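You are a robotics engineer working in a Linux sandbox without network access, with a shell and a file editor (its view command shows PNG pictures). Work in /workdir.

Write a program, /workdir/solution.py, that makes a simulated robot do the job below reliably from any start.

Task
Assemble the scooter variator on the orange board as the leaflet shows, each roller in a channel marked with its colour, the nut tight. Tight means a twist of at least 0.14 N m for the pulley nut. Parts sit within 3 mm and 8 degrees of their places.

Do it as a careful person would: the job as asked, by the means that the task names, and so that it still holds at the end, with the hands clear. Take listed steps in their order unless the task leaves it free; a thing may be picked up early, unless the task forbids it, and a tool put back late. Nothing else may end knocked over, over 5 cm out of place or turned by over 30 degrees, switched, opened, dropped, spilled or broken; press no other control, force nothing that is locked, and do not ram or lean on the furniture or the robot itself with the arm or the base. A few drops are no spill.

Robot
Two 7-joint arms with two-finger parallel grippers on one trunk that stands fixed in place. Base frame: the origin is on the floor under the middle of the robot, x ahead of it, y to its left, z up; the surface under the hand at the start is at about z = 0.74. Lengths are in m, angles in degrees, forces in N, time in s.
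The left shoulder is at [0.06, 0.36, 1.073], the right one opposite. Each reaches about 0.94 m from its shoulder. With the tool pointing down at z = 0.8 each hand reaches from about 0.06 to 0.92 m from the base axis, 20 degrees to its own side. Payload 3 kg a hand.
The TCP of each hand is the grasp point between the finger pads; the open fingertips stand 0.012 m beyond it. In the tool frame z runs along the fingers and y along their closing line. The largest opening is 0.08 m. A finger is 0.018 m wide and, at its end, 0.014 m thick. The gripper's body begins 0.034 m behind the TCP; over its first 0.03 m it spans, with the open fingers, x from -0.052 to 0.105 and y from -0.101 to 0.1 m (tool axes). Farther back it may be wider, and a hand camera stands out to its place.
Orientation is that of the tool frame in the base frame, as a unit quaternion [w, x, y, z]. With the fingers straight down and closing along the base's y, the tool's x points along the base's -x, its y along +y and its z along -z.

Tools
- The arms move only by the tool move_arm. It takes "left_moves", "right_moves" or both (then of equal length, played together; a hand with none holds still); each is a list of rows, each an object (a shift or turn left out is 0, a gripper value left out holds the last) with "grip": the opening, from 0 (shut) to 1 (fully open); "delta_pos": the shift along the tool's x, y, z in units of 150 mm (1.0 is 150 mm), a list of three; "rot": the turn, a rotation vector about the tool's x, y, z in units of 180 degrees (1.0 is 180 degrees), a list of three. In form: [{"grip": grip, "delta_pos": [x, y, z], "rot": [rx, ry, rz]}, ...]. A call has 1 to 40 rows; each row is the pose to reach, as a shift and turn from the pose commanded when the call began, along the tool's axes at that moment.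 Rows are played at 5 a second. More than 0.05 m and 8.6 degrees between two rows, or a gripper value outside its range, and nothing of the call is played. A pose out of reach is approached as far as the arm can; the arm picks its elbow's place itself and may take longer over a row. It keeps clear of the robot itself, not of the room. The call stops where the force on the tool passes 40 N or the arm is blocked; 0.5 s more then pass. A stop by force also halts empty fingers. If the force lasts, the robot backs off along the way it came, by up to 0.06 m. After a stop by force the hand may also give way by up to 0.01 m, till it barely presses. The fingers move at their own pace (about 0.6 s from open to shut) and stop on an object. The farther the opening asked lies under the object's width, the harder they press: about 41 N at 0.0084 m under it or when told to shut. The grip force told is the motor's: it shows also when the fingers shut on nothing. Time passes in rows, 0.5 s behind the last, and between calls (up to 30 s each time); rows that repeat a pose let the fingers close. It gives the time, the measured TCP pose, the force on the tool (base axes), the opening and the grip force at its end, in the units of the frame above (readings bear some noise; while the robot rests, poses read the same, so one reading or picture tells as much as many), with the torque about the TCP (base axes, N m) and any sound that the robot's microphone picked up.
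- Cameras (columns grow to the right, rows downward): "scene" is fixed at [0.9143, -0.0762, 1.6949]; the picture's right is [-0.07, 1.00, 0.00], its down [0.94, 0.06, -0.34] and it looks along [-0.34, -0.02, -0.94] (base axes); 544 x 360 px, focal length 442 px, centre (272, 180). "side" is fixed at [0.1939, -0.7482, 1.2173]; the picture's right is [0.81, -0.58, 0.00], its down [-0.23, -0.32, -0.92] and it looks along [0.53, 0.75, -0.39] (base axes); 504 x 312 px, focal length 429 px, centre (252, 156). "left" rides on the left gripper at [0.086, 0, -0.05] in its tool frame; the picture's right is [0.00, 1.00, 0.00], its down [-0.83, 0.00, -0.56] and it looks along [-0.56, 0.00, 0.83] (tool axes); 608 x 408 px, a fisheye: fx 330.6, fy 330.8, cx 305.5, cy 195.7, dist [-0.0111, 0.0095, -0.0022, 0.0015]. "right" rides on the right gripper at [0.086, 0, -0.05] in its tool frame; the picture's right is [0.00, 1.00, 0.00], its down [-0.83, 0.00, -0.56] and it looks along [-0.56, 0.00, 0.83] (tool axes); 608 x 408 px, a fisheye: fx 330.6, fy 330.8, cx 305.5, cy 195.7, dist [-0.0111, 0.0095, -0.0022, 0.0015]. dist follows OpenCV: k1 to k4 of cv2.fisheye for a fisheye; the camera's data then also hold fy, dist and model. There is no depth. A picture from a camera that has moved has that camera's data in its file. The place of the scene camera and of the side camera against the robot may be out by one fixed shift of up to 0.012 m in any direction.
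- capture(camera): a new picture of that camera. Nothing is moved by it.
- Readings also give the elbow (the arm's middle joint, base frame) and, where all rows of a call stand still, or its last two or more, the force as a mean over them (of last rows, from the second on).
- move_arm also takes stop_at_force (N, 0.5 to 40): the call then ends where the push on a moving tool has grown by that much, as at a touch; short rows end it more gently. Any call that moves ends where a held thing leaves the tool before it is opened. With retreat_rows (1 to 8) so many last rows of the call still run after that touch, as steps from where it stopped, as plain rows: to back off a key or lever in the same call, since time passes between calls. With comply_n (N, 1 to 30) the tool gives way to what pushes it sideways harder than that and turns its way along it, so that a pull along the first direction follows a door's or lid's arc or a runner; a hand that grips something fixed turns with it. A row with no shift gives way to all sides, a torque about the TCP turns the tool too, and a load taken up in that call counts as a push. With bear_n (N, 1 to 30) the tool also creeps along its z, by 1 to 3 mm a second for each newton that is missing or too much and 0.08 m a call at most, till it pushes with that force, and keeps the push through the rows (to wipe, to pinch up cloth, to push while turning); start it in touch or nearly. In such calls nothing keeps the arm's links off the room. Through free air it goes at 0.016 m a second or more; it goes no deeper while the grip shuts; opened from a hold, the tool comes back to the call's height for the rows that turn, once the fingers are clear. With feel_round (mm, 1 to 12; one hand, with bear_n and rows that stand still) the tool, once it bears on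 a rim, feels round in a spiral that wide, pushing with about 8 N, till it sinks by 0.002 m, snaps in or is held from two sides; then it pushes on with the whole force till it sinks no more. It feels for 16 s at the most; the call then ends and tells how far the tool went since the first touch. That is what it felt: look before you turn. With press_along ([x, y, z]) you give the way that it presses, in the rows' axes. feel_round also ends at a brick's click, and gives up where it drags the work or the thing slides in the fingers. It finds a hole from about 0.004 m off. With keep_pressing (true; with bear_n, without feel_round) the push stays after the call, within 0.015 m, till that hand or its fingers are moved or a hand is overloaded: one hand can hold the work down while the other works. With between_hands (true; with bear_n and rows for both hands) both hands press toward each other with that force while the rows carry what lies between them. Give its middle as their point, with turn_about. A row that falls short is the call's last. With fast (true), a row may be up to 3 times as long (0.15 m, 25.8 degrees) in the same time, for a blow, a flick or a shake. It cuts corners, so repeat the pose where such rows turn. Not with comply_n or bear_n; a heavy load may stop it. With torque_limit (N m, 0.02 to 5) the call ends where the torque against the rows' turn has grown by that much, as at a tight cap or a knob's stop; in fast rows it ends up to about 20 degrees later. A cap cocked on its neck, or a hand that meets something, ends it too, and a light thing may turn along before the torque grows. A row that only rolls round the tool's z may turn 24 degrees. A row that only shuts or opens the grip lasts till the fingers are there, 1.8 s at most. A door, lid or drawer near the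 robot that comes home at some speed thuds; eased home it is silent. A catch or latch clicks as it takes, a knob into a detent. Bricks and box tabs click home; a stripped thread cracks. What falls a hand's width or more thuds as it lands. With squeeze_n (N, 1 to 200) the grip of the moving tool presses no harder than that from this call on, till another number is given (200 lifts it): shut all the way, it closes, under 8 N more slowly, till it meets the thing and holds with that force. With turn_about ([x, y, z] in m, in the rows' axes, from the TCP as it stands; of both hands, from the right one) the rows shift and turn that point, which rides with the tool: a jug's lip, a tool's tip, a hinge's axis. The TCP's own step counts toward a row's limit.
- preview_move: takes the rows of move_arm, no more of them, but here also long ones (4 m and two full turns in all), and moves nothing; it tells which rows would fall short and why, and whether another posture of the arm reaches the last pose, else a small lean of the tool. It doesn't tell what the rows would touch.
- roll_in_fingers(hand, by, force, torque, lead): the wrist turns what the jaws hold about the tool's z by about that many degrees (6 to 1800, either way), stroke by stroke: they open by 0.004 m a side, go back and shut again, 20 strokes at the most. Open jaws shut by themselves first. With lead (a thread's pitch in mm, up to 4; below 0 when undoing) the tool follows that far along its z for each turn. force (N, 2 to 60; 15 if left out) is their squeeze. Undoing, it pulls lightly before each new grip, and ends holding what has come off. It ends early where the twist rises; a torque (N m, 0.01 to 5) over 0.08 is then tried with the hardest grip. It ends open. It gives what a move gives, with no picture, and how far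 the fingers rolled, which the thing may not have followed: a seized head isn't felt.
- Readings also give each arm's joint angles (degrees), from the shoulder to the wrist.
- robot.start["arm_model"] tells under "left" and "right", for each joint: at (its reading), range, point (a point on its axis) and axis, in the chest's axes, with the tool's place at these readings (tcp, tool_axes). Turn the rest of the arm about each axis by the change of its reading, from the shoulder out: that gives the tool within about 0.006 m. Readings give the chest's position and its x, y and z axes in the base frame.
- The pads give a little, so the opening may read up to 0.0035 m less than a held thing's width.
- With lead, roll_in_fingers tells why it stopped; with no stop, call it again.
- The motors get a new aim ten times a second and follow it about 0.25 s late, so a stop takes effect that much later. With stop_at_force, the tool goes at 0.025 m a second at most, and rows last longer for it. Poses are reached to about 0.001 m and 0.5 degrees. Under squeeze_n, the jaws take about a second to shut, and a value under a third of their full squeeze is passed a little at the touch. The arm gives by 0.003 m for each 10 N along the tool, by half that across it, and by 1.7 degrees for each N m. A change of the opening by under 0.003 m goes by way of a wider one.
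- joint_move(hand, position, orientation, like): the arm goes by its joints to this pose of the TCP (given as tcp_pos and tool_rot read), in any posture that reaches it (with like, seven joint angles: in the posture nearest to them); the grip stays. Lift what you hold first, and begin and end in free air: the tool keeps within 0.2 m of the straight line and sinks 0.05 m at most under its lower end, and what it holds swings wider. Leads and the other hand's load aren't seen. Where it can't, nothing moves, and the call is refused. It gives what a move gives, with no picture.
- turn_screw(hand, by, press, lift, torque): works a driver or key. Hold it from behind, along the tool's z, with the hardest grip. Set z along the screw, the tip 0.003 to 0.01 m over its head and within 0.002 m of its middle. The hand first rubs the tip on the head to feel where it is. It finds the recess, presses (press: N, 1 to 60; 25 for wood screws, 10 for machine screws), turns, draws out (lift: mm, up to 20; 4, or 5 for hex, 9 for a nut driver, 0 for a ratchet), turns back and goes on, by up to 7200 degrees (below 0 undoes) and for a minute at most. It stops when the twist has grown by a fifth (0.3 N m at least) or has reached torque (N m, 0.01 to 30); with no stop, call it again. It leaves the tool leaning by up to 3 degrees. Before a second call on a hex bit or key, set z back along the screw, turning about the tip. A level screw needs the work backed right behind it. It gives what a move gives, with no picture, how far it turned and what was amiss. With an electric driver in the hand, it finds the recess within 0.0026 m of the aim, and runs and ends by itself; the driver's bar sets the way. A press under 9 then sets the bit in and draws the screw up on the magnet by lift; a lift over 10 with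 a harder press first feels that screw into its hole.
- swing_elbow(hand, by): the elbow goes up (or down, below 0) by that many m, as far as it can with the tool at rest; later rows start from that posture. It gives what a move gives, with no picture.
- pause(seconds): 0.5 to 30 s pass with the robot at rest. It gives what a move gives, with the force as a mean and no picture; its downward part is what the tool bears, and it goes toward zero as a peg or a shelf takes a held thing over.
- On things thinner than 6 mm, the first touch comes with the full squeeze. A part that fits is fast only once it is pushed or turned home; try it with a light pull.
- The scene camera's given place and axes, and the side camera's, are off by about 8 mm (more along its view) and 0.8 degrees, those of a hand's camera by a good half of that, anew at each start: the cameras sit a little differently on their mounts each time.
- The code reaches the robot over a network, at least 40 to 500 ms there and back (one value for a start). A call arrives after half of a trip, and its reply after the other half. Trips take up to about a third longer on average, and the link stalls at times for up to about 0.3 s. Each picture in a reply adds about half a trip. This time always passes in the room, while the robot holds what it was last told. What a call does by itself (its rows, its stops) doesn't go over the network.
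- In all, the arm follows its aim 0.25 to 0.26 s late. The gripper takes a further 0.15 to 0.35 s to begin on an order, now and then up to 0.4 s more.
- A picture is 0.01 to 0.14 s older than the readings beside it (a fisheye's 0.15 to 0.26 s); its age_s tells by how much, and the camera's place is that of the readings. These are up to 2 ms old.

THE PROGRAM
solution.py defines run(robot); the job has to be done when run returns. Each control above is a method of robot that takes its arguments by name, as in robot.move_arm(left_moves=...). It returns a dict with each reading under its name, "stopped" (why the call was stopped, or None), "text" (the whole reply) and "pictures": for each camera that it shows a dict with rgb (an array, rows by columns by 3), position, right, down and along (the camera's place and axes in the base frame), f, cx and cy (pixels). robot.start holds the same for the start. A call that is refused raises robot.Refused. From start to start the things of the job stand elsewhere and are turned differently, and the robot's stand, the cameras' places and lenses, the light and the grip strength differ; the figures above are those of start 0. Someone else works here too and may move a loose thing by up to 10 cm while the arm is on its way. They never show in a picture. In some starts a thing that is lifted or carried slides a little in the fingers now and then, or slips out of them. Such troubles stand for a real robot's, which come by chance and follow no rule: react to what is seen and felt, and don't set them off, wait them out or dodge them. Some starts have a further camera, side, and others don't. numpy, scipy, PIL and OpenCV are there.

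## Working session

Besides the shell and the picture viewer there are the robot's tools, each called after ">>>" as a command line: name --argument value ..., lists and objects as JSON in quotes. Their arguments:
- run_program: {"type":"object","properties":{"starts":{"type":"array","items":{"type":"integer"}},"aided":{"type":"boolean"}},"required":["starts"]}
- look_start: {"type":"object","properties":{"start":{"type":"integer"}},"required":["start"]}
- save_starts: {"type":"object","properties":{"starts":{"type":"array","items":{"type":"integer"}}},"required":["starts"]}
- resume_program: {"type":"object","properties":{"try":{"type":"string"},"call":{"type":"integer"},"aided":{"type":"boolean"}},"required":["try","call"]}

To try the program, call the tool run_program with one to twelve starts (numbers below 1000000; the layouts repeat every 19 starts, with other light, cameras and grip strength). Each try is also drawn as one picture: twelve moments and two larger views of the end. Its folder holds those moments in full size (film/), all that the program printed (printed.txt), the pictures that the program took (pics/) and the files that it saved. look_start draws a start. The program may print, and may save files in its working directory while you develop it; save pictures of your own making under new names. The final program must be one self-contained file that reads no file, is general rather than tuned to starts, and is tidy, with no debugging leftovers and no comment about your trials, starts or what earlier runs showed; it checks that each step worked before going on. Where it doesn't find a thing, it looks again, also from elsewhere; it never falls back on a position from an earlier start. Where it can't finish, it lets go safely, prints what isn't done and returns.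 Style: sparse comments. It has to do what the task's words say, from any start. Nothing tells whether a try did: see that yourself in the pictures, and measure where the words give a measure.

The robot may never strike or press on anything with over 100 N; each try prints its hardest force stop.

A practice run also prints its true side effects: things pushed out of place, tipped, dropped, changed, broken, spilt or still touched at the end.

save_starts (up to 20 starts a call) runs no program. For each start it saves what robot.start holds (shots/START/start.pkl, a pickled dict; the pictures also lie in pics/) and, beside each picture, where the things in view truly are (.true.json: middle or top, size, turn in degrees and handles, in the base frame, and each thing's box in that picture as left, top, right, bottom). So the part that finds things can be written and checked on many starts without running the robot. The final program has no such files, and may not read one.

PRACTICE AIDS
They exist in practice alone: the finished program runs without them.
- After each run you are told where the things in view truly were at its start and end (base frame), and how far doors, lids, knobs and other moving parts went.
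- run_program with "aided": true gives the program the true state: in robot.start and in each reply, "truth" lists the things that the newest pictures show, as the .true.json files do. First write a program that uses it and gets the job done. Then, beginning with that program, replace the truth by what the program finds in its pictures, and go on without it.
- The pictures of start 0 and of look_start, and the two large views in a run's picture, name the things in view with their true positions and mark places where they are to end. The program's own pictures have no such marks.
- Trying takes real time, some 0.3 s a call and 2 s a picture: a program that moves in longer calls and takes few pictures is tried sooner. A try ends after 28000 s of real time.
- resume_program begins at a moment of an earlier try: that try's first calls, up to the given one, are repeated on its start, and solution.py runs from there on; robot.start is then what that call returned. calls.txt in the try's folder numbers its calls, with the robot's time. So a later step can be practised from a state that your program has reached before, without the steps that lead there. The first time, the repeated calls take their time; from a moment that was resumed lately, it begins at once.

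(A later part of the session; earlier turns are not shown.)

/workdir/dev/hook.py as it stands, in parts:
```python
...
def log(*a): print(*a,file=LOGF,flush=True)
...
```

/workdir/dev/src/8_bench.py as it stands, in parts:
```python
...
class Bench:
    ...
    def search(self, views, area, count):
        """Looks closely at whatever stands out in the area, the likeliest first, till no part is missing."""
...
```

```bash
cd /workdir; for s in 115 116; do echo == $s; grep -E "FORCED DROP|AFTER|corner|TROUBLE|took|STAGE|hover|stopped=[^N]" runs/026_start$s/log.txt | cut -c1-230; done
```

```text
== 115
  hover yellow roller left at [611.2 188.9 764.1] cost 1.8 width 18.0 open 32.0 lean 0 twist 65 <yellow roller [-0.2  0.1 -1.1] tilt 90>
  took gap 16.8 load [ 0.   0.  17.5]
  hover yellow roller right at [615.5  72.9 764.1] cost 1.4 width 18.0 open 32.0 lean 1 twist 101 <yellow roller [ 0.5  0.1 -1.1] tilt 90>
  took gap 17.2 load [-0.2  0.  18.1]
FORCED DROP #176 t=380 cpu=138 yellow roller [ -1.   36.6 108.3]
TROUBLE #178 t=383 cpu=138 the yellow roller slipped out of the fingers [754.5 -37.1 878.2]
  AFTER #191 t=404 cpu=139 missing {} [([-27.0, -15.0, 62.0], 90), ([-218.0, 60.0, 10.0], 90), ([0.0, 31.0, 61.0], 90)]
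  hover yellow roller right at [613.2 131.  763.6] cost 1.6 width 18.0 open 32.0 lean 2 twist 97 <yellow roller [-0.2 -0.  -0.6] tilt 90>
  took gap 17.2 load [ 0.1  0.  18.3]
FORCED DROP #203 t=433 cpu=140 yellow roller [ 24.1  -8.9 103.9]
TROUBLE #205 t=436 cpu=140 the yellow roller slipped out of the fingers [742.3 -85.  874.4]
  AFTER #219 t=459 cpu=148 missing {} [([-27.0, -15.0, 62.0], 90), ([-1.0, -33.0, 66.0], 90), ([0.0, 31.0, 60.0], 90)]
  corner #219 t=459 cpu=165 (0,) False [ -0.1 -33.1  66.6] None <yellow roller [-0.3  0.3 -1. ] tilt 90>
  corner #219 t=459 cpu=165 (8, 16, 24, 30, 38) False [ -0.1 -33.1  66.6] None <yellow roller [-0.3  0.3 -1. ] tilt 90>
  corner #219 t=459 cpu=175 (0, 16, 30) True [ -0.1 -33.1  66.6] ('right', np.float64(11.1), array([12. , -0. , 11.8])) <yellow roller [-0.3  0.3 -1. ] tilt 90>
  hover yellow roller right at [708.5 -86.1 818.4] cost -17.0 width 22.4 open 27.0 lean 27 twist -23 <yellow roller [-0.5  0.1 -0.4] tilt 90>
  took gap 21.6 load [12.2 -0.  11.6]
STAGE #238 t=514 cpu=176 yellow roller
  hover yellow roller left at [ 474.3 -218.4  752.7] cost 2.4 width 18.0 open 32.0 lean 1 twist -18 <yellow roller [-0.3 -0.6 -0.7] tilt 90>
  took gap 17.3 load [-0.3  0.  18.5]
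  hover blue roller left at [681.5 190.8 763.5] cost 2.6 width 18.0 open 32.0 lean 11 twist 61 <blue roller [-0.5  0.2 -0.5] tilt 90>
  took gap 17.1 load [ 0.3  0.  18.1]
FORCED DROP #285 t=634 cpu=184 blue roller [ -1.  -30.5 107.7]
TROUBLE #287 t=638 cpu=184 the blue roller slipped out of the fingers [709.5 -84.3 877.5]
  AFTER #300 t=661 cpu=185 missing {} [([0.0, -31.0, 62.0], 90), ([-168.0, 110.0, 10.0], 90), ([-127.0, 69.0, 11.0], 90)]
  hover blue roller left at [683.4 132.9 764. ] cost 1.9 width 18.0 open 32.0 lean 4 twist 65 <blue roller [-0.4  0.1 -1. ] tilt 90>
  took gap 17.3 load [-0.4  0.  17.8]
FORCED DROP #314 t=698 cpu=187 blue roller [-23.1  14.3  95.3]
TROUBLE #316 t=701 cpu=187 the blue roller slipped out of the fingers [723.3 -34.5 865.3]
  AFTER #329 t=723 cpu=191 missing {} [([0.0, -31.0, 62.0], 90), ([-27.0, 13.0, 66.0], 131), ([-127.0, 69.0, 10.0], 90)]
  corner #329 t=723 cpu=212 (0,) False [-27.3  12.9  66.6] None <blue roller [ 0.1  0.  -0.8] tilt 131>
  corner #329 t=723 cpu=212 (8, 16, 24, 30, 38) False [-27.3  12.9  66.6] None <blue roller [ 0.1  0.  -0.8] tilt 131>
  corner #329 t=723 cpu=229 (0, 16, 30) True [-27.3  12.9  66.6] ('right', np.float64(9.0), array([ 8.7, -1.4, 14.7])) <blue roller [ 0.1  0.  -0.8] tilt 131>
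  hover blue roller right at [720.1 -33.8 818.3] cost -15.6 width 19.6 open 26.9 lean 23 twist 30 <blue roller [-0.1 -0.2 -0.3] tilt 131>
  took gap 17.7 load [ 9.  -1.4 16. ]
FORCED DROP #351 t=794 cpu=230 blue roller [-33.8  12.4 108.9]
TROUBLE #353 t=797 cpu=230 the blue roller slipped out of the fingers [708.  -27.3 878.1]
  AFTER #366 t=818 cpu=232 missing {} [([0.0, -31.0, 62.0], 90), ([-28.0, 14.0, 66.0], 136), ([-128.0, 69.0, 11.0], 90)]
  corner #366 t=818 cpu=253 (0,) False [-27.9  14.4  66.4] None <blue roller [-0.5 -0.2 -0.7] tilt 136>
  corner #366 t=818 cpu=253 (8, 16, 24, 30, 38) False [-27.9  14.4  66.4] None <blue roller [-0.5 -0.2 -0.7] tilt 136>
  corner #366 t=818 cpu=269 (0, 16, 30) True [-27.9  14.4  66.4] ('right', np.float64(9.2), array([-0.7, -0.1, 14. ])) <blue roller [-0.5 -0.2 -0.7] tilt 136>
  hover blue roller right at [720.5 -32.9 818.2] cost -14.3 width 26.2 open 31.3 lean 13 twist 4 <blue roller [-0.5 -0.1 -0.2] tilt 136>
  took gap 18.6 load [-0.4 -0.1 14.7]
FORCED DROP #386 t=879 cpu=270 blue roller [-26.6  19.9  93.1]
TROUBLE #388 t=882 cpu=270 the blue roller slipped out of the fingers [721.7 -28.8 859.6]
  AFTER #401 t=904 cpu=272 missing {} [([-0.0, -31.0, 62.0], 90), ([-29.0, 15.0, 66.0], 131), ([-127.0, 70.0, 11.0], 90)]
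  corner #401 t=904 cpu=286 (0,) False [-28.4  14.1  66.5] None <blue roller [-0.   0.7 -0.8] tilt 131>
  corner #401 t=904 cpu=286 (8, 16, 24, 30, 38) False [-28.4  14.1  66.5] None <blue roller [-0.   0.7 -0.8] tilt 131>
  corner #401 t=904 cpu=303 (0, 16, 30) True [-28.4  14.1  66.5] ('right', np.float64(9.0), array([-0.4, -0.2, 13.9])) <blue roller [-0.   0.7 -0.8] tilt 131>
  hover blue roller right at [719.9 -32.4 818.1] cost -14.3 width 26.1 open 30.9 lean 13 twist 5 <blue roller [ 0.1  0.4 -0.1] tilt 131>
  #409 move_arm stopped=stopped in row 8 (right hand): the force on the tool changed F=[0.3, -0.7, -0.7] gap=0.031 at [0.7169, -0.0327, 0.8327]
  took gap 18.7 load [-0.1 -0.2 17. ]
FORCED DROP #413 t=958 cpu=304 blue roller [-21.4   5.4 109.7]
TROUBLE #415 t=961 cpu=304 the blue roller slipped out of the fingers [715.5 -43.2 878.4]
  AFTER #428 t=983 cpu=307 missing {} [([0.0, -31.0, 62.0], 90), ([-27.0, 17.0, 66.0], 44), ([-127.0, 69.0, 10.0], 90)]
  corner #428 t=983 cpu=334 (0,) False [-26.9  17.1  65.5] None <blue roller [-0.5  0.4  0.1] tilt 44>
  corner #428 t=983 cpu=334 (8, 16, 24, 30, 38) False [-26.9  17.1  65.5] None <blue roller [-0.5  0.4  0.1] tilt 44>
  corner #428 t=983 cpu=352 (0, 16, 30) True [-26.9  17.1  65.5] ('right', np.float64(9.1), array([-6.4, -0.8, 15.5])) <blue roller [-0.5  0.4  0.1] tilt 44>
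  hover blue roller right at [723.6 -31.1 817.6] cost -14.2 width 23.8 open 28.9 lean 19 twist -12 <blue roller [-0.6  0.1  0.4] tilt 44>
  #446 move_arm stopped=stopped in row 2 (right hand): the held thing left the tool; F=[0.2, 0.1, 0.6] gap=0.0 at [0.7183, -0.034, 0.8477]
TROUBLE #446 t=1039 cpu=352 the blue roller slipped out of the fingers [718.3 -34.  847.7]
  AFTER #459 t=1060 cpu=355 missing {} [([0.0, -31.0, 62.0], 90), ([-25.0, 17.0, 66.0], 48), ([-126.0, 70.0, 10.0], 90)]
  corner #459 t=1060 cpu=370 (0,) False [-24.7  17.1  65.9] None <blue roller [-0.6  0.1 -0.4] tilt 48>
  corner #459 t=1060 cpu=370 (8, 16, 24, 30, 38) False [-24.7  17.1  65.9] None <blue roller [-0.6  0.1 -0.4] tilt 48>
  corner #459 t=1060 cpu=382 (0, 16, 30) True [-24.7  17.1  65.9] ('right', np.float64(9.5), array([ 2.3, -0.9, 14.9])) <blue roller [-0.6  0.1 -0.4] tilt 48>
  hover blue roller right at [724.4 -33.3 818.3] cost -14.3 width 24.6 open 29.5 lean 15 twist -2 <blue roller [-0.4  0.3 -0.3] tilt 48>
  #471 move_arm stopped=stopped in row 8 (right hand): the force on the tool changed F=[-0.3, 0.6, -0.4] gap=0.0299 at [0.7208, -0.03, 0.8335]
TROUBLE #473 t=1112 cpu=383 the blue roller wasn't between the fingers [724.4 -33.3 818.3]
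  AFTER #486 t=1134 cpu=385 missing {} [([0.0, -31.0, 61.0], 90), ([-25.0, 16.0, 64.0], 44), ([-127.0, 69.0, 10.0], 90)]
  corner #486 t=1134 cpu=403 (0,) False [-25.4  16.   65.3] None <blue roller [ 0.1 -0.  -0.9] tilt 44>
  corner #486 t=1134 cpu=403 (8, 16, 24, 30, 38) False [-25.4  16.   65.3] None <blue roller [ 0.1 -0.  -0.9] tilt 44>
  corner #486 t=1134 cpu=413 (0, 16, 30) True [-25.4  16.   65.3] ('right', np.float64(8.8), array([ 2.6, -1.1, 15.7])) <blue roller [ 0.1 -0.  -0.9] tilt 44>
  hover blue roller right at [724.  -33.4 818.3] cost -14.0 width 23.7 open 29.0 lean 13 twist -4 <blue roller [-0.   0.4 -1.3] tilt 44>
  #496 move_arm stopped=stopped in row 3 (right hand): the held thing left the tool; F=[-1.5, -1.0, 1.8] gap=0.0 at [0.7218, -0.0282, 0.8428]
TROUBLE #497 t=1183 cpu=413 the blue roller wasn't between the fingers [724.  -33.4 818.3]
  AFTER #510 t=1204 cpu=415 missing {} [([0.0, -31.0, 62.0], 90), ([-27.0, 17.0, 66.0], 37), ([-127.0, 69.0, 10.0], 90)]
  corner #510 t=1204 cpu=432 (0,) False [-26.2  16.6  66.5] None <blue roller [-0.1  0.5 -0.7] tilt 37>
  corner #510 t=1204 cpu=433 (8, 16, 24, 30, 38) False [-26.2  16.6  66.5] None <blue roller [-0.1  0.5 -0.7] tilt 37>
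  corner #510 t=1204 cpu=445 (0, 16, 30) True [-26.2  16.6  66.5] ('right', np.float64(9.5), array([-7.5, -0.6, 14.6])) <blue roller [-0.1  0.5 -0.7] tilt 37>
  hover blue roller right at [723.  -32.3 818.3] cost -15.6 width 24.1 open 29.0 lean 20 twist -7 <blue roller [ 0.   0.3 -0.3] tilt 37>
  #519 move_arm stopped=stopped in row 8 (right hand): the force on the tool changed F=[-0.9, -0.9, 0.7] gap=0.0291 at [0.7167, -0.0339, 0.8345]
  took gap 22.4 load [-8.  -0.6 15.3]
STAGE #521 t=1254 cpu=445 blue roller
  hover blue roller left at [476.5  77.7 749.5] cost 8.2 width 22.9 open 36.9 lean 48 twist 15 <blue roller [-0.5  0.3 -0.5] tilt 0>
  took gap 21.8 load [-5.4  0.   7.1]
STAGE #538 t=1297 cpu=450 blue roller
  #540 move_arm stopped=stopped in row 8 (left hand): the force on the tool changed  F=[-0.8, -1.8, 1.1] gap=0.0218 at [0.483, 0.0814, 0.7597]
  hover blue roller right at [479.3  81.8 752. ] cost 1.7 width 18.0 open 32.0 lean 3 twist 11 <blue roller [-0.3  0.2  0. ] tilt 90>
  took gap 17.2 load [-0.1  0.  17.6]
  corner #587 t=1388 cpu=471 (0,) False [-127.1   69.4   11. ] ('left', np.float64(21.7), array([ 0.1, -0. ,  8.5])) <blue roller [ 0.2 -0.4 -0.9] tilt 90>
  hover blue roller left at [685.7  75.2 764.3] cost -12.2 width 23.0 open 30.3 lean 15 twist -20 <blue roller [ 0.3 -0.2 -1.3] tilt 90>
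  took gap 21.9 load [0.1 0.  8.3]
TROUBLE #601 t=1437 cpu=472 the left arm was stopped: out of reach None
TROUBLE #603 t=1440 cpu=472 the left arm was stopped: out of reach None
STAGE #603 t=1440 cpu=472 blue roller
  #605 move_arm stopped=stopped in row 8 (left hand): the force on the tool changed  F=[-0.6, -0.5, -0.2] gap=0.0217 at [0.4757, 0.0779, 0.7604]
  hover blue roller right at [476.2  78.8 752.4] cost 2.0 width 18.0 open 32.0 lean 0 twist 10 <blue roller [-0.2  0.2 -0.4] tilt 90>
  took gap 17.0 load [-0.6  0.  18.2]
== 116
  hover yellow roller left at [560.6 290.1 763.6] cost 1.5 width 18.0 open 32.0 lean 2 twist 53 <yellow roller [-0.6 -0.1 -0.6] tilt 90>
  took gap 16.8 load [ 0.3  0.  18.2]
  hover yellow roller left at [560.6 232.2 763.6] cost 1.5 width 18.0 open 32.0 lean 2 twist 60 <yellow roller [-0.6 -0.2 -0.6] tilt 90>
  took gap 16.7 load [-0.1  0.  18.1]
FORCED DROP #159 t=373 cpu=125 yellow roller [-27.1 -22.4 101.5]
TROUBLE #161 t=377 cpu=125 the yellow roller slipped out of the fingers [646.6  23.  871.1]
  AFTER #174 t=399 cpu=130 missing {} [([-0.0, 31.0, 61.0], 90), ([-42.0, -1.0, 74.0], 90), ([27.0, 144.0, 11.0], 90)]
  hover yellow roller left at [619.6  24.6 825.5] cost 1.6 width 18.0 open 32.0 lean 10 twist 58 <yellow roller [0.4 0.4 0.5] tilt 90>
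  took gap 16.8 load [ 0.3  0.  18.1]
FORCED DROP #187 t=431 cpu=131 yellow roller [-26.6 -12.  102.8]
TROUBLE #189 t=435 cpu=131 the yellow roller slipped out of the fingers [638.9  30.  872.6]
  AFTER #202 t=458 cpu=147 missing {} [([-0.0, 31.0, 61.0], 90), ([0.0, -31.0, 61.0], 90), ([27.0, 144.0, 11.0], 90)]
  corner #202 t=458 cpu=163 (0,) False [ -0.2 -31.5  61.6] ('left', np.float64(8.9), array([-5.8, -0. , 13.4])) <yellow roller [-0.   0.3 -0.6] tilt 90>
  hover yellow roller left at [671.2  34.7 812.9] cost -11.4 width 18.0 open 27.7 lean 6 twist 21 <yellow roller [-0.2  0.3  0.1] tilt 90>
  #211 move_arm stopped=stopped in row 5 (left hand): the force on the tool changed  F=[0.1, 1.2, 0.4] gap=0.0282 at [0.6684, 0.0381, 0.8287]
  took gap 16.8 load [-6.2  0.  15.6]
STAGE #213 t=510 cpu=163 yellow roller
  hover yellow roller left at [413.3  19.2 751.2] cost 1.6 width 18.0 open 32.0 lean 2 twist -88 <yellow roller [-0.3 -0.2 -0.2] tilt 90>
  took gap 16.6 load [ 0.7  0.  18.5]
  hover yellow roller right at [560.4 173.9 764.3] cost 2.2 width 18.0 open 32.0 lean 20 twist 87 <yellow roller [-0.4  0.1 -1.3] tilt 90>
  took gap 16.7 load [-0.   0.  17.9]
  hover blue roller left at [630.4 290.1 763.5] cost 1.5 width 18.0 open 32.0 lean 2 twist 53 <blue roller [-0.4 -0.1 -0.5] tilt 90>
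  took gap 16.7 load [-0.4  0.  18.3]
FORCED DROP #304 t=708 cpu=175 blue roller [-23.6  14.6 100. ]
TROUBLE #306 t=712 cpu=175 the blue roller slipped out of the fingers [623.5  50.2 870.1]
  AFTER #320 t=737 cpu=179 missing {} [([-29.0, 14.0, 65.0], 43), ([117.0, 133.0, 11.0], 90), ([74.0, 93.0, 11.0], 90)]
  corner #320 t=737 cpu=202 (0,) False [-28.4  14.7  65.4] None <blue roller [ 0.1 -0.3 -0.3] tilt 43>
  corner #320 t=737 cpu=202 (8, 16, 24, 30, 38) False [-28.4  14.7  65.4] None <blue roller [ 0.1 -0.3 -0.3] tilt 43>
  corner #320 t=737 cpu=218 (0, 16, 30) True [-28.4  14.7  65.4] ('left', np.float64(11.2), array([-3. , -0.5, 14.8])) <blue roller [ 0.1 -0.3 -0.3] tilt 43>
  hover blue roller left at [617.8  45.6 817.4] cost -12.7 width 24.6 open 30.3 lean 13 twist -110 <blue roller [ 0.2 -0.6 -0.4] tilt 43>
TROUBLE #338 t=797 cpu=219 the blue roller wasn't between the fingers [617.8  45.6 817.4]
  AFTER #352 t=822 cpu=221 missing {} [([-27.0, 15.0, 66.0], 38), ([117.0, 133.0, 11.0], 90), ([75.0, 93.0, 11.0], 90)]
  corner #352 t=822 cpu=243 (0,) False [-27.6  14.8  65.6] None <blue roller [ 0.4 -0.   0.1] tilt 38>
  corner #352 t=822 cpu=243 (8, 16, 24, 30, 38) False [-27.6  14.8  65.6] None <blue roller [ 0.4 -0.   0.1] tilt 38>
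  corner #352 t=822 cpu=259 (0, 16, 30) True [-27.6  14.8  65.6] ('left', np.float64(18.1), array([-7. ,  0.8, 18.4])) <blue roller [ 0.4 -0.   0.1] tilt 38>
  hover blue roller left at [618.5  45.9 817.4] cost -11.4 width 21.0 open 26.6 lean 36 twist -28 <blue roller [0.5 0.1 0.6] tilt 38>
TROUBLE #371 t=884 cpu=260 the blue roller wasn't between the fingers [618.5  45.9 817.4]
  AFTER #385 t=910 cpu=263 missing {} [([-26.0, 14.0, 66.0], 44), ([118.0, 131.0, 11.0], 90), ([75.0, 92.0, 11.0], 90)]
  corner #385 t=910 cpu=286 (0,) False [-26.6  13.7  65.9] None <blue roller [0.1 0.2 0.3] tilt 44>
  corner #385 t=910 cpu=286 (8, 16, 24, 30, 38) False [-26.6  13.7  65.9] None <blue roller [0.1 0.2 0.3] tilt 44>
  corner #385 t=910 cpu=302 (0, 16, 30) True [-26.6  13.7  65.9] ('left', np.float64(9.1), array([ 0.6,  0.2, 14.5])) <blue roller [0.1 0.2 0.3] tilt 44>
  hover blue roller left at [619.9  45.8 817.9] cost -13.5 width 25.6 open 30.9 lean 14 twist 63 <blue roller [0.1 0.2 0.1] tilt 44>
TROUBLE #411 t=977 cpu=303 the blue roller wasn't between the fingers [619.9  45.8 817.9]
  AFTER #424 t=1000 cpu=306 missing {} [([-29.0, 16.0, 66.0], 40), ([118.0, 131.0, 11.0], 90), ([75.0, 92.0, 11.0], 90)]
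  corner #424 t=1000 cpu=329 (0,) False [-29.   15.4  65.4] None <blue roller [-0.5 -0.1  0.4] tilt 40>
  corner #424 t=1000 cpu=330 (8, 16, 24, 30, 38) False [-29.   15.4  65.4] None <blue roller [-0.5 -0.1  0.4] tilt 40>
  corner #424 t=1000 cpu=344 (0, 16, 30) True [-29.   15.4  65.4] ('left', np.float64(10.6), array([-1.8, -0.3, 14.5])) <blue roller [-0.5 -0.1  0.4] tilt 40>
  hover blue roller left at [617.   45.2 817.3] cost -12.1 width 25.3 open 30.8 lean 14 twist -112 <blue roller [-0.  -0.2  0.7] tilt 40>
  #433 move_arm stopped=stopped in row 8 (left hand): the force on the tool changed  F=[1.2, 0.7, 0.6] gap=0.031 at [0.6184, 0.0413, 0.833]
TROUBLE #435 t=1051 cpu=345 the blue roller wasn't between the fingers [617.   45.2 817.3]
  AFTER #449 t=1076 cpu=347 missing {} [([-27.0, 14.0, 66.0], 37), ([117.0, 132.0, 11.0], 90), ([74.0, 93.0, 11.0], 90)]
  corner #449 t=1076 cpu=363 (0,) False [-27.5  14.6  64.9] None <blue roller [ 0.2 -0.2  1.2] tilt 37>
  corner #449 t=1076 cpu=363 (8, 16, 24, 30, 38) False [-27.5  14.6  64.9] None <blue roller [ 0.2 -0.2  1.2] tilt 37>
  corner #449 t=1076 cpu=377 (0, 16, 30) True [-27.5  14.6  64.9] ('left', np.float64(10.3), array([-12. ,   1. ,  13.8])) <blue roller [ 0.2 -0.2  1.2] tilt 37>
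  hover blue roller left at [618.4  45.9 817.4] cost -12.9 width 23.1 open 28.6 lean 58 twist -30 <blue roller [0.6 0.1 0.6] tilt 37>
  took gap 21.0 load [-11.8   1.   13.6]
FORCED DROP #462 t=1132 cpu=378 blue roller [ 31.5   9.4 112.1]
TROUBLE #464 t=1136 cpu=378 the blue roller slipped out of the fingers [658.9  81.6 881.2]
  AFTER #478 t=1163 cpu=380 missing {} [([2.0, 18.0, 79.0], 84), ([118.0, 131.0, 11.0], 90), ([75.0, 92.0, 11.0], 90)]
  hover blue roller left at [636.3  70.2 831.2] cost 1.9 width 18.0 open 32.0 lean 4 twist 22 <blue roller [-0.3 -0.2 -0.2] tilt 84>
  took gap 16.7 load [ 0.3  0.  18.4]
FORCED DROP #492 t=1193 cpu=381 blue roller [-31.5   8.  115.6]
TROUBLE #494 t=1197 cpu=381 the blue roller slipped out of the fingers [622.6  38.9 885.9]
  AFTER #507 t=1219 cpu=383 missing {} [([-28.0, 15.0, 66.0], 140), ([118.0, 132.0, 12.0], 90), ([75.0, 92.0, 11.0], 90)]
  corner #507 t=1219 cpu=401 (0,) False [-28.2  15.   66.1] None <blue roller [-0.2  0.3  0.2] tilt 140>
  corner #507 t=1219 cpu=401 (8, 16, 24, 30, 38) False [-28.2  15.   66.1] None <blue roller [-0.2  0.3  0.2] tilt 140>
  corner #507 t=1219 cpu=416 (0, 16, 30) True [-28.2  15.   66.1] ('left', np.float64(9.0), array([-1.1, -0.1, 14. ])) <blue roller [-0.2  0.3  0.2] tilt 140>
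  hover blue roller left at [617.9  45.7 817.3] cost -13.4 width 26.2 open 31.3 lean 14 twist -119 <blue roller [0.1 0.3 0.7] tilt 140>
  #517 move_arm stopped=stopped in row 8 (left hand): the force on the tool changed  F=[0.0, 0.0, 0.7] gap=0.031 at [0.6164, 0.0414, 0.8329]
TROUBLE #517 t=1268 cpu=416 the fingers met something beside the blue roller [617.9  45.7 817.3]
  AFTER #530 t=1290 cpu=417 missing {} [([-28.0, 15.0, 66.0], 140), ([117.0, 132.0, 11.0], 90), ([75.0, 92.0, 11.0], 90)]
  corner #530 t=1290 cpu=428 (0,) False [-28.3  14.9  65.2] None <blue roller [0.1 0.3 0.7] tilt 140>
  corner #530 t=1290 cpu=428 (8, 16, 24, 30, 38) False [-28.3  14.9  65.2] None <blue roller [0.1 0.3 0.7] tilt 140>
  corner #530 t=1290 cpu=440 (0, 16, 30) True [-28.3  14.9  65.2] ('left', np.float64(9.6), array([ 2.7,  0.5, 14.7])) <blue roller [0.1 0.3 0.7] tilt 140>
  hover blue roller left at [618.2  45.6 817.7] cost -10.3 width 25.2 open 30.3 lean 13 twist 69 <blue roller [-0.2  0.4  0.3] tilt 140>
  #539 move_arm stopped=stopped in row 7 (left hand): the force on the tool changed  F=[1.1, -0.1, -0.8] gap=0.0299 at [0.6199, 0.0434, 0.8326]
TROUBLE #541 t=1336 cpu=441 the blue roller wasn't between the fingers [618.2  45.6 817.7]
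  AFTER #555 t=1361 cpu=443 missing {} [([-27.0, 15.0, 66.0], 143), ([118.0, 131.0, 11.0], 90), ([76.0, 92.0, 11.0], 90)]
  corner #555 t=1361 cpu=456 (0,) False [-26.6  14.6  65.9] None <blue roller [-0.5 -0.4  0.3] tilt 143>
  corner #555 t=1361 cpu=456 (8, 16, 24, 30, 38) False [-26.6  14.6  65.9] None <blue roller [-0.5 -0.4  0.3] tilt 143>
  corner #555 t=1361 cpu=469 (0, 16, 30) True [-26.6  14.6  65.9] ('left', np.float64(9.3), array([12. , -0.1, 17. ])) <blue roller [-0.5 -0.4  0.3] tilt 143>
  hover blue roller left at [619.6  46.6 817.8] cost -11.2 width 11.7 open 25.7 lean 17 twist -124 <blue roller [-0.6 -0.6  0.2] tilt 143>
TROUBLE #568 t=1412 cpu=470 the blue roller wasn't between the fingers [619.6  46.6 817.8]
  AFTER #581 t=1435 cpu=472 missing {} [([-27.0, 14.0, 66.0], 139), ([118.0, 132.0, 11.0], 90), ([75.0, 93.0, 11.0], 90)]
  corner #581 t=1435 cpu=488 (0,) False [-26.5  13.9  65.5] None <blue roller [-0.1 -0.1  0.6] tilt 139>
  corner #581 t=1435 cpu=489 (8, 16, 24, 30, 38) False [-26.5  13.9  65.5] None <blue roller [-0.1 -0.1  0.6] tilt 139>
  corner #581 t=1435 cpu=501 (0, 16, 30) True [-26.5  13.9  65.5] ('left', np.float64(11.5), array([ 2.9, -0.7, 15.1])) <blue roller [-0.1 -0.1  0.6] tilt 139>
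  hover blue roller left at [619.8  46.4 817.6] cost -9.8 width 24.0 open 29.8 lean 14 twist -106 <blue roller [ 0.2 -0.4  0.4] tilt 139>
TROUBLE #601 t=1500 cpu=501 the blue roller wasn't between the fingers [619.8  46.4 817.6]
  AFTER #614 t=1522 cpu=503 missing {} [([-27.0, 15.0, 65.0], 138), ([118.0, 132.0, 11.0], 90), ([75.0, 93.0, 11.0], 90)]
  corner #614 t=1522 cpu=517 (0,) False [-27.2  14.2  65.8] None <blue roller [-0.3  0.4 -0.7] tilt 138>
  corner #614 t=1522 cpu=517 (8, 16, 24, 30, 38) False [-27.2  14.2  65.8] None <blue roller [-0.3  0.4 -0.7] tilt 138>
  corner #614 t=1522 cpu=526 (0, 16, 30) True [-27.2  14.2  65.8] ('left', np.float64(9.3), array([ 0.3,  0.3, 14.2])) <blue roller [-0.3  0.4 -0.7] tilt 138>
  hover blue roller left at [619.4  45.6 817.5] cost -13.2 width 25.8 open 30.6 lean 13 twist 66 <blue roller [-0.4  0.4 -0.5] tilt 138>
  #622 move_arm stopped=stopped in row 8 (left hand): the force on the tool changed  F=[-0.3, 0.3, 0.5] gap=0.0312 at [0.6213, 0.0424, 0.8328]
TROUBLE #622 t=1565 cpu=526 the fingers met something beside the blue roller [619.4  45.6 817.5]
  AFTER #635 t=1589 cpu=528 missing {} [([-27.0, 15.0, 65.0], 138), ([118.0, 131.0, 12.0], 90), ([76.0, 92.0, 12.0], 90)]
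  corner #635 t=1589 cpu=545 (0,) False [-27.1  14.   65.8] None <blue roller [-0.4  0.4 -0.5] tilt 138>
  corner #635 t=1589 cpu=545 (8, 16, 24, 30, 38) False [-27.1  14.   65.8] None <blue roller [-0.4  0.4 -0.5] tilt 138>
  corner #635 t=1589 cpu=557 (0, 16, 30) True [-27.1  14.   65.8] ('left', np.float64(9.2), array([-3. , -0.4, 14.7])) <blue roller [-0.4  0.4 -0.5] tilt 138>
  hover blue roller left at [619.3  45.6 817.8] cost -12.4 width 25.0 open 30.5 lean 14 twist -113 <blue roller [-0.3  0.4 -0.8] tilt 138>
  #644 move_arm stopped=stopped in row 8 (left hand): the force on the tool changed  F=[0.2, 0.8, 0.8] gap=0.0311 at [0.6205, 0.0428, 0.8334]
TROUBLE #646 t=1644 cpu=558 the blue roller wasn't between the fingers [619.3  45.6 817.8]
  AFTER #659 t=1667 cpu=560 missing {} [([-26.0, 14.0, 66.0], 143), ([118.0, 132.0, 11.0], 90), ([75.0, 92.0, 11.0], 90)]
  corner #659 t=1667 cpu=577 (0,) False [-26.8  14.4  65.2] None <blue roller [0.7 0.6 0.9] tilt 143>
  corner #659 t=1667 cpu=577 (8, 16, 24, 30, 38) False [-26.8  14.4  65.2] None <blue roller [0.7 0.6 0.9] tilt 143>
  corner #659 t=1667 cpu=590 (0, 16, 30) True [-26.8  14.4  65.2] ('left', np.float64(9.4), array([-12. ,   0.1,  17.1])) <blue roller [0.7 0.6 0.9] tilt 143>
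  hover blue roller left at [619.8  46.5 817.9] cost -11.0 width 11.7 open 25.7 lean 16 twist 55 <blue roller [0.2 0.5 0.1] tilt 143>
TROUBLE #671 t=1721 cpu=590 the blue roller wasn't between the fingers [619.8  46.5 817.9]
  AFTER #685 t=1748 cpu=593 missing {} [([-27.0, 14.0, 66.0], 141), ([118.0, 132.0, 12.0], 90), ([75.0, 92.0, 12.0], 90)]
  corner #685 t=1748 cpu=612 (0,) False [-26.3  14.4  65.7] None <blue roller [ 0.1 -0.5  0.6] tilt 141>
  corner #685 t=1748 cpu=612 (8, 16, 24, 30, 38) False [-26.3  14.4  65.7] None <blue roller [ 0.1 -0.5  0.6] tilt 141>
  corner #685 t=1748 cpu=625 (0, 16, 30) True [-26.3  14.4  65.7] ('left', np.float64(17.6), array([-7.5,  0.7, 19.5])) <blue roller [ 0.1 -0.5  0.6] tilt 141>
  hover blue roller left at [619.6  46.1 817.2] cost -10.4 width 19.4 open 25.6 lean 40 twist -27 <blue roller [ 0.4 -0.1  0.8] tilt 141>
TROUBLE #699 t=1801 cpu=625 the blue roller wasn't between the fingers [619.6  46.1 817.2]
  AFTER #713 t=1827 cpu=628 missing {} [([-27.0, 14.0, 66.0], 137), ([118.0, 132.0, 11.0], 90), ([75.0, 93.0, 11.0], 90)]
  corner #713 t=1827 cpu=642 (0,) False [-26.4  13.6  66.1] None <blue roller [-0.5  0.1  0. ] tilt 137>
  corner #713 t=1827 cpu=642 (8, 16, 24, 30, 38) False [-26.4  13.6  66.1] None <blue roller [-0.5  0.1  0. ] tilt 137>
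  corner #713 t=1827 cpu=654 (0, 16, 30) True [-26.4  13.6  66.1] ('left', np.float64(9.2), array([ 8.4, -1.5, 14.6])) <blue roller [-0.5  0.1  0. ] tilt 137>
  hover blue roller left at [620.   45.9 817.7] cost -13.7 width 20.2 open 27.2 lean 20 twist -95 <blue roller [-0.   0.1  0.3] tilt 137>
  #722 move_arm stopped=stopped in row 8 (left hand): the force on the tool changed  F=[0.5, 0.1, 1.0] gap=0.027 at [0.6176, 0.0394, 0.8346]
TROUBLE #724 t=1877 cpu=655 the blue roller wasn't between the fingers [620.   45.9 817.7]
```

```bash
cd /workdir; cat > dev/tab.py <<'E'
import re,sys,glob
for d in sys.argv[1:]:
    L=open(d+'/log.txt').read().split('\n'); print('==',d)
    cur=None
    for i,l in enumerate(L):
        if l.startswith('  corner') and "('" in l:
            m=re.search(r"(True|False) (\[.*?\]) \('(\w+)', np.float64\((.*?)\), array\((.*?)\)\) .*tilt (\d+)",l); cur=m.groups() if m else None
        elif l.startswith('  hover') and cur:
            h=re.search(r"width (\S+) open (\S+) lean (\S+) twist (\S+)",l).groups()
            res=[]
            for k in L[i+1:i+12]:
                if 'took' in k: res.append(k.strip()[:14]); break
                if 'TROUBLE' in k: res.append(k[24:75]); break
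                if 'stopped=' in k and 'stopped=None' not in k: res.append('stop')
            print(cur[0][0],cur[1],'tilt',cur[5],'grip',cur[4].replace(' ',''),'w,o,lean,tw',*h,res); cur=None
E
python3 dev/tab.py runs/026_start{117,118,120,122}; grep -n -B3 -A3 -E "stopped=.*(pass|40|4[0-9]\.?[0-9]* N|blocked)" runs/026_start{117,118,120}/log.txt | cut -c1-250 | head -60; cat runs/026_start117/calls.txt | grep -n -i "force" | head
```

```text
== runs/026_start117
T [-27.5  17.3  66. ] tilt 39 grip [-3.1,0.,11.9] w,o,lean,tw 27.8 31.9 12 -61 ['took gap 26.3 ']
T [-1.2 31.1 65.8] tilt 139 grip [-3.8,0.,11.9] w,o,lean,tw 27.8 31.9 16 -62 ['took gap 25.6 ']
T [-25.9  17.   65.8] tilt 135 grip [-0.4,-0.7,15.3] w,o,lean,tw 24.2 30.2 15 -66 ['stop', "81 the blue roller wasn't between the fingers [557."]
T [-27.   17.1  65.3] tilt 137 grip [5.3,1.,16.2] w,o,lean,tw 23.5 28.9 18 107 ['stop', "25 the blue roller wasn't between the fingers [558."]
T [-26.9  16.6  66.3] tilt 138 grip [-0.3,-0.7,14.9] w,o,lean,tw 24.6 30.0 13 -68 ['stop', "369 the blue roller wasn't between the fingers [558"]
T [-27.8  16.7  65.8] tilt 142 grip [-8.9,-0.7,14.] w,o,lean,tw 24.5 29.1 24 -76 ['took gap 21.5 ']
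T [-27.3  16.9  64.8] tilt 141 grip [5.8,1.,16.3] w,o,lean,tw 23.4 28.6 18 107 ['stop', 'stop', '431 the blue roller slipped out of the fingers [554']
T [-26.6  16.   65.5] tilt 142 grip [4.6,1.1,15.7] w,o,lean,tw 23.7 28.9 18 116 ['stop', "461 the blue roller wasn't between the fingers [557"]
T [-27.1  16.1  65.7] tilt 141 grip [-6.8,-0.7,15.] w,o,lean,tw 24.1 29.1 19 -75 ['took gap 21.3 ']
T [ -1.6 -32.   69.3] tilt 118 grip [1.3,0.,11.9] w,o,lean,tw 23.0 27.0 12 56 ['took gap 21.6 ']
T [  1.4 -31.5  65.5] tilt 42 grip [-1.9,-0.5,14.7] w,o,lean,tw 24.7 30.3 14 63 ['stop', 'stop', "584 the blue roller wasn't between the fingers [503"]
T [  0.6 -30.5  66. ] tilt 38 grip [1.6,0.4,14.2] w,o,lean,tw 25.3 30.8 14 -115 ['stop', 'stop', "617 the blue roller wasn't between the fingers [504"]
== runs/026_start118
T [ 29.1 -14.7  65.3] tilt 47 grip [-0.9,-0.,11.9] w,o,lean,tw 27.9 31.9 7 -78 ['took gap 25.8 ']
T [ -1.2 -31.8  65. ] tilt 40 grip [2.8,-0.,12.] w,o,lean,tw 27.8 32.0 20 12 ['stop', 'took gap 26.1 ']
T [27.5 15.3 65.5] tilt 43 grip [8.3,0.8,14.8] w,o,lean,tw 24.1 28.7 21 -96 ['took gap 21.1 ']
T [-32.   16.7  68.7] tilt 116 grip [5.2,-0.,11.] w,o,lean,tw 23.0 27.0 18 52 ['took gap 21.3 ']
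T [ -1.5 -33.   65.7] tilt 140 grip [7.6,0.7,15.] w,o,lean,tw 24.1 29.0 17 0 ['took gap 21.6 ']
T [28.2 17.9 65. ] tilt 138 grip [2.7,0.4,14.8] w,o,lean,tw 25.0 30.6 13 -80 ['stop', 'stop', "376 the blue roller wasn't between the fingers [760"]
T [28.6 17.2 65.9] tilt 144 grip [-12.,-1.3,17.7] w,o,lean,tw 10.6 28.1 16 -98 ["410 the blue roller wasn't between the fingers [761"]
T [33.2 18.4 69.9] tilt 141 grip [3.8,0.,11.3] w,o,lean,tw 23.0 27.1 12 -85 ['took gap 21.4 ']
T [-2.3 47.1 72.8] tilt 128 grip [-12.,0.7,11.9] w,o,lean,tw 23.8 28.5 4 -10 ['took gap 21.5 ']
== runs/026_start120
F [-1.3 32.1 66. ] tilt 77 grip [7.,-0.,11.1] w,o,lean,tw 18.0 27.6 8 -22 ['took gap 17.5 ']
T [ -0.9 -32.2  66.8] tilt 137 grip [-2.,-0.,12.] w,o,lean,tw 27.8 31.9 12 -64 ['took gap 25.7 ']
F [-41.9   9.4  71.5] tilt 180 grip [-0.3,0.,7.5] w,o,lean,tw 23.0 29.9 41 -124 ['took gap 22.0 ']
T [ -0.6 -31.   66. ] tilt 140 grip [-0.5,-0.8,14.4] w,o,lean,tw 24.5 29.2 14 -60 ["291 the blue roller wasn't between the fingers [765"]
T [ -0.7 -31.2  65.9] tilt 141 grip [1.6,-0.8,14.4] w,o,lean,tw 24.3 29.0 14 -62 ['took gap 22.8 ']
T [-28.9  15.1  65.6] tilt 139 grip [1.8,0.3,14.3] w,o,lean,tw 25.5 31.0 13 12 ['stop', "358 the blue roller wasn't between the fingers [ 74"]
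T [-27.3  15.2  65.7] tilt 143 grip [0.1,-0.4,16.] w,o,lean,tw 23.6 30.4 11 -3 ["393 the blue roller wasn't between the fingers [ 74"]
T [-26.9  14.3  67. ] tilt 142 grip [-0.,0.,13.2] w,o,lean,tw 27.0 31.7 14 7 ["424 the blue roller wasn't between the fingers [ 74"]
T [-27.1  14.8  65.8] tilt 143 grip [-12.,-0.1,17.5] w,o,lean,tw 10.6 25.0 17 2 ["455 the blue roller wasn't between the fingers [ 74"]
T [-26.4  14.   65.8] tilt 142 grip [-11.8,0.1,17.3] w,o,lean,tw 11.7 25.7 15 -2 ["484 the blue roller wasn't between the fingers [ 74"]
T [-26.7  13.5  66.6] tilt 139 grip [0.4,0.1,13.6] w,o,lean,tw 26.7 31.6 14 7 ['stop', '509 the blue roller slipped out of the fingers [ 74']
T [-26.6  14.1  66.3] tilt 141 grip [-10.6,-1.4,17.2] w,o,lean,tw 21.5 28.0 10 85 ['stop', "542 the blue roller wasn't between the fingers [ 74"]
T [-26.4  14.3  66. ] tilt 144 grip [-11.7,-0.5,17.4] w,o,lean,tw 12.0 24.7 23 -139 ["568 the blue roller wasn't between the fingers [ 74"]
T [-27.2  14.6  66.3] tilt 142 grip [2.3,0.2,13.9] w,o,lean,tw 25.9 31.2 14 11 ["594 the blue roller wasn't between the fingers [ 74"]
T [-26.3  14.8  65.8] tilt 142 grip [-12.,-0.3,16.4] w,o,lean,tw 12.2 26.7 14 -7 ["628 the blue roller wasn't between the fingers [ 74"]
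T [-26.8  13.8  65.8] tilt 140 grip [4.,0.1,15.2] w,o,lean,tw 24.3 31.4 16 -8 ['stop', "663 the blue roller wasn't between the fingers [ 74"]
== runs/026_start122
T [-27.2 -17.2  66.3] tilt 138 grip [-1.9,0.,12.] w,o,lean,tw 27.8 32.0 15 140 ['took gap 26.4 ']
T [ 28.  -14.9  66.4] tilt 40 grip [4.1,-0.,12.] w,o,lean,tw 27.8 31.9 21 84 ['took gap 26.3 ']
T [27.2 18.3 66.2] tilt 49 grip [12.,0.9,12.6] w,o,lean,tw 21.8 28.4 39 86 ['took gap 17.2 ']
T [  0.6 -29.2  66.7] tilt 90 grip [-3.6,-0.,14.5] w,o,lean,tw 26.9 31.7 13 -50 ['stop', 'took gap 25.6 ']
T [  0.7 -32.5  66.8] tilt 141 grip [1.7,0.1,13.4] w,o,lean,tw 26.2 31.4 14 -38 ['stop', "10 the blue roller wasn't between the fingers [731."]
T [  0.6 -30.4  65.5] tilt 142 grip [12.,0.9,16.7] w,o,lean,tw 13.4 26.1 30 -20 ["57 the blue roller wasn't between the fingers [731."]
T [  2.2 -31.6  66.5] tilt 136 grip [1.3,0.2,14.] w,o,lean,tw 25.9 31.0 13 -42 ['took gap 18.0 ']
T [ -1.7 -29.9  66.3] tilt 45 grip [1.9,-0.7,14.5] w,o,lean,tw 24.6 29.9 14 128 ["438 the blue roller wasn't between the fingers [734"]
T [ -1.4 -30.   65.8] tilt 44 grip [2.1,-0.9,15.5] w,o,lean,tw 23.7 29.3 12 127 ["464 the blue roller wasn't between the fingers [734"]
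T [ -1.4 -29.5  66.3] tilt 43 grip [1.,-0.9,14.9] w,o,lean,tw 24.6 29.4 14 125 ['took gap 21.9 ']
runs/026_start117/log.txt-599-  hover blue roller right at [503.2 -94.8 817.6] cost -12.8 width 24.7 open 30.3 lean 14 twist 63 <blue roller [-0.2 -0.2 -0.6] tilt 42>
runs/026_start117/log.txt-600-  align 2 err [ 0.6 -0.7  0.5]
runs/026_start117/log.txt-601-  #757 move_arm stopped=stopped in row 7 (right hand): the force on the tool changed F=[0.3, 0.1, 1.5] gap=0.0302 at [0.5014, -0.0995, 0.833]
runs/026_start117/log.txt:602:  #758 move_arm stopped=stopped in row 1 (right hand): the force on the tool passed  F=[-1.2, -1.1, 4.5] gap=0.0 at [0.5005, -0.1006, 0.8424]
runs/026_start117/log.txt-603-TROUBLE #759 t=1841 cpu=584 the blue roller wasn't between the fingers [503.2 -94.8 817.6]
runs/026_start117/log.txt-604-LOOK_AROUND #760 t=1843 cpu=584 [503.2 -94.8 817.6]
runs/026_start117/log.txt-605-FIND_PULLEY_AGAIN #760 t=1843 cpu=584
runs/026_start117/log.txt:606:  #762 joint_move stopped=None F=[-0.2, 0.0, -0.2] gap=0.03 at [0.4405, -0.4802, 1.0697]
runs/026_start117/log.txt-607-  refit_pulley v156 q=0.71 n=526 d=[ 0.2  0.4 -0.1] r[-0.  -0.   0.2]
runs/026_start117/log.txt-608-INSPECT #765 t=1862 cpu=585
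runs/026_start117/log.txt-609-  is_seated roller v157,158,159 q=0.17 n=130 local=[ -0.7 -31.8  61.7] d=0.9 <blue roller [ 1.1 -1.5  4.4] tilt 38>
--
runs/026_start117/log.txt-620-  hover blue roller right at [504.8 -95.4 818. ] cost -11.6 width 25.3 open 30.8 lean 14 twist -115 <blue roller [ 0.2  0.4 -0. ] tilt 38>
runs/026_start117/log.txt-621-  align 2 err [-0.   0.3 -0.4]
runs/026_start117/log.txt-622-  #784 move_arm stopped=stopped in row 8 (right hand): the force on the tool changed F=[-0.8, -0.3, 0.9] gap=0.0309 at [0.5034, -0.098, 0.8329]
runs/026_start117/log.txt:623:  #785 move_arm stopped=stopped in row 2 (right hand): the force on the tool passed  F=[-1.4, -0.8, 3.9] gap=0.0 at [0.504, -0.0999, 0.8441]
runs/026_start117/log.txt-624-TROUBLE #786 t=1929 cpu=617 the blue roller wasn't between the fingers [504.8 -95.4 818. ]
runs/026_start117/log.txt-625-LOOK_AROUND #787 t=1930 cpu=617 [504.8 -95.4 818. ]
runs/026_start117/log.txt-626-FIND_PULLEY_AGAIN #787 t=1930 cpu=617
--
runs/026_start118/log.txt-382-  hover blue roller left at [760.6  29.3 817.7] cost -9.6 width 25.0 open 30.6 lean 13 twist -80 <blue roller [ 0.4 -0.3 -0.7] tilt 138>
runs/026_start118/log.txt-383-  align 2 err [-0.3  0.3 -0.8]
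runs/026_start118/log.txt-384-  #551 move_arm stopped=stopped in row 8 (left hand): the force on the tool changed  F=[-0.1, 0.2, 0.1] gap=0.0309 at [0.7562, 0.0314, 0.833]
runs/026_start118/log.txt:385:  #552 move_arm stopped=stopped in row 2 (left hand): the force on the tool passed i F=[-2.8, 0.4, 2.9] gap=0.0 at [0.757, 0.0319, 0.843]
runs/026_start118/log.txt-386-TROUBLE #553 t=1153 cpu=376 the blue roller wasn't between the fingers [760.6  29.3 817.7]
runs/026_start118/log.txt-387-LOOK_AROUND #554 t=1154 cpu=376 [760.6  29.3 817.7]
runs/026_start118/log.txt-388-FIND_PULLEY_AGAIN #554 t=1154 cpu=376
--
runs/026_start118/log.txt-491-                                                ^^^^^^^^^^^^^^^^^^^^^^^
runs/026_start118/log.txt-492-<run_path>.Stuck: DEV DONE
runs/026_start118/log.txt-493-
runs/026_start118/log.txt:494:  #674 joint_move stopped=None F=[-0.8, -0.7, 0.3] gap=0.0 at [0.4404, -0.48, 1.0701]
runs/026_start118/log.txt-495-END #674 t=1444 cpu=476
--
runs/026_start120/log.txt-481-  hover blue roller right at [ 746.3 -115.9  818.5] cost -9.6 width 21.5 open 28.0 lean 10 twist 85 <blue roller [-0.3 -0.1 -0.5] tilt 141>
runs/026_start120/log.txt-482-  align 6 err [ 0.2 -0.3 -0.2]
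runs/026_start120/log.txt-483-  align 0 err [-0.3 -0.3 -0.6]
runs/026_start120/log.txt:484:  #704 move_arm stopped=stopped in row 1 (right hand): the force on the tool passed  F=[-0.6, -0.3, 1.6] gap=0.0 at [0.7529, -0.1215, 0.8444]
runs/026_start120/log.txt-485-TROUBLE #705 t=1674 cpu=542 the blue roller wasn't between the fingers [ 746.3 -115.9  818.5]
runs/026_start120/log.txt-486-LOOK_AROUND #706 t=1676 cpu=542 [ 746.3 -115.9  818.5]
runs/026_start120/log.txt-487-FIND_PULLEY_AGAIN #706 t=1676 cpu=542
```

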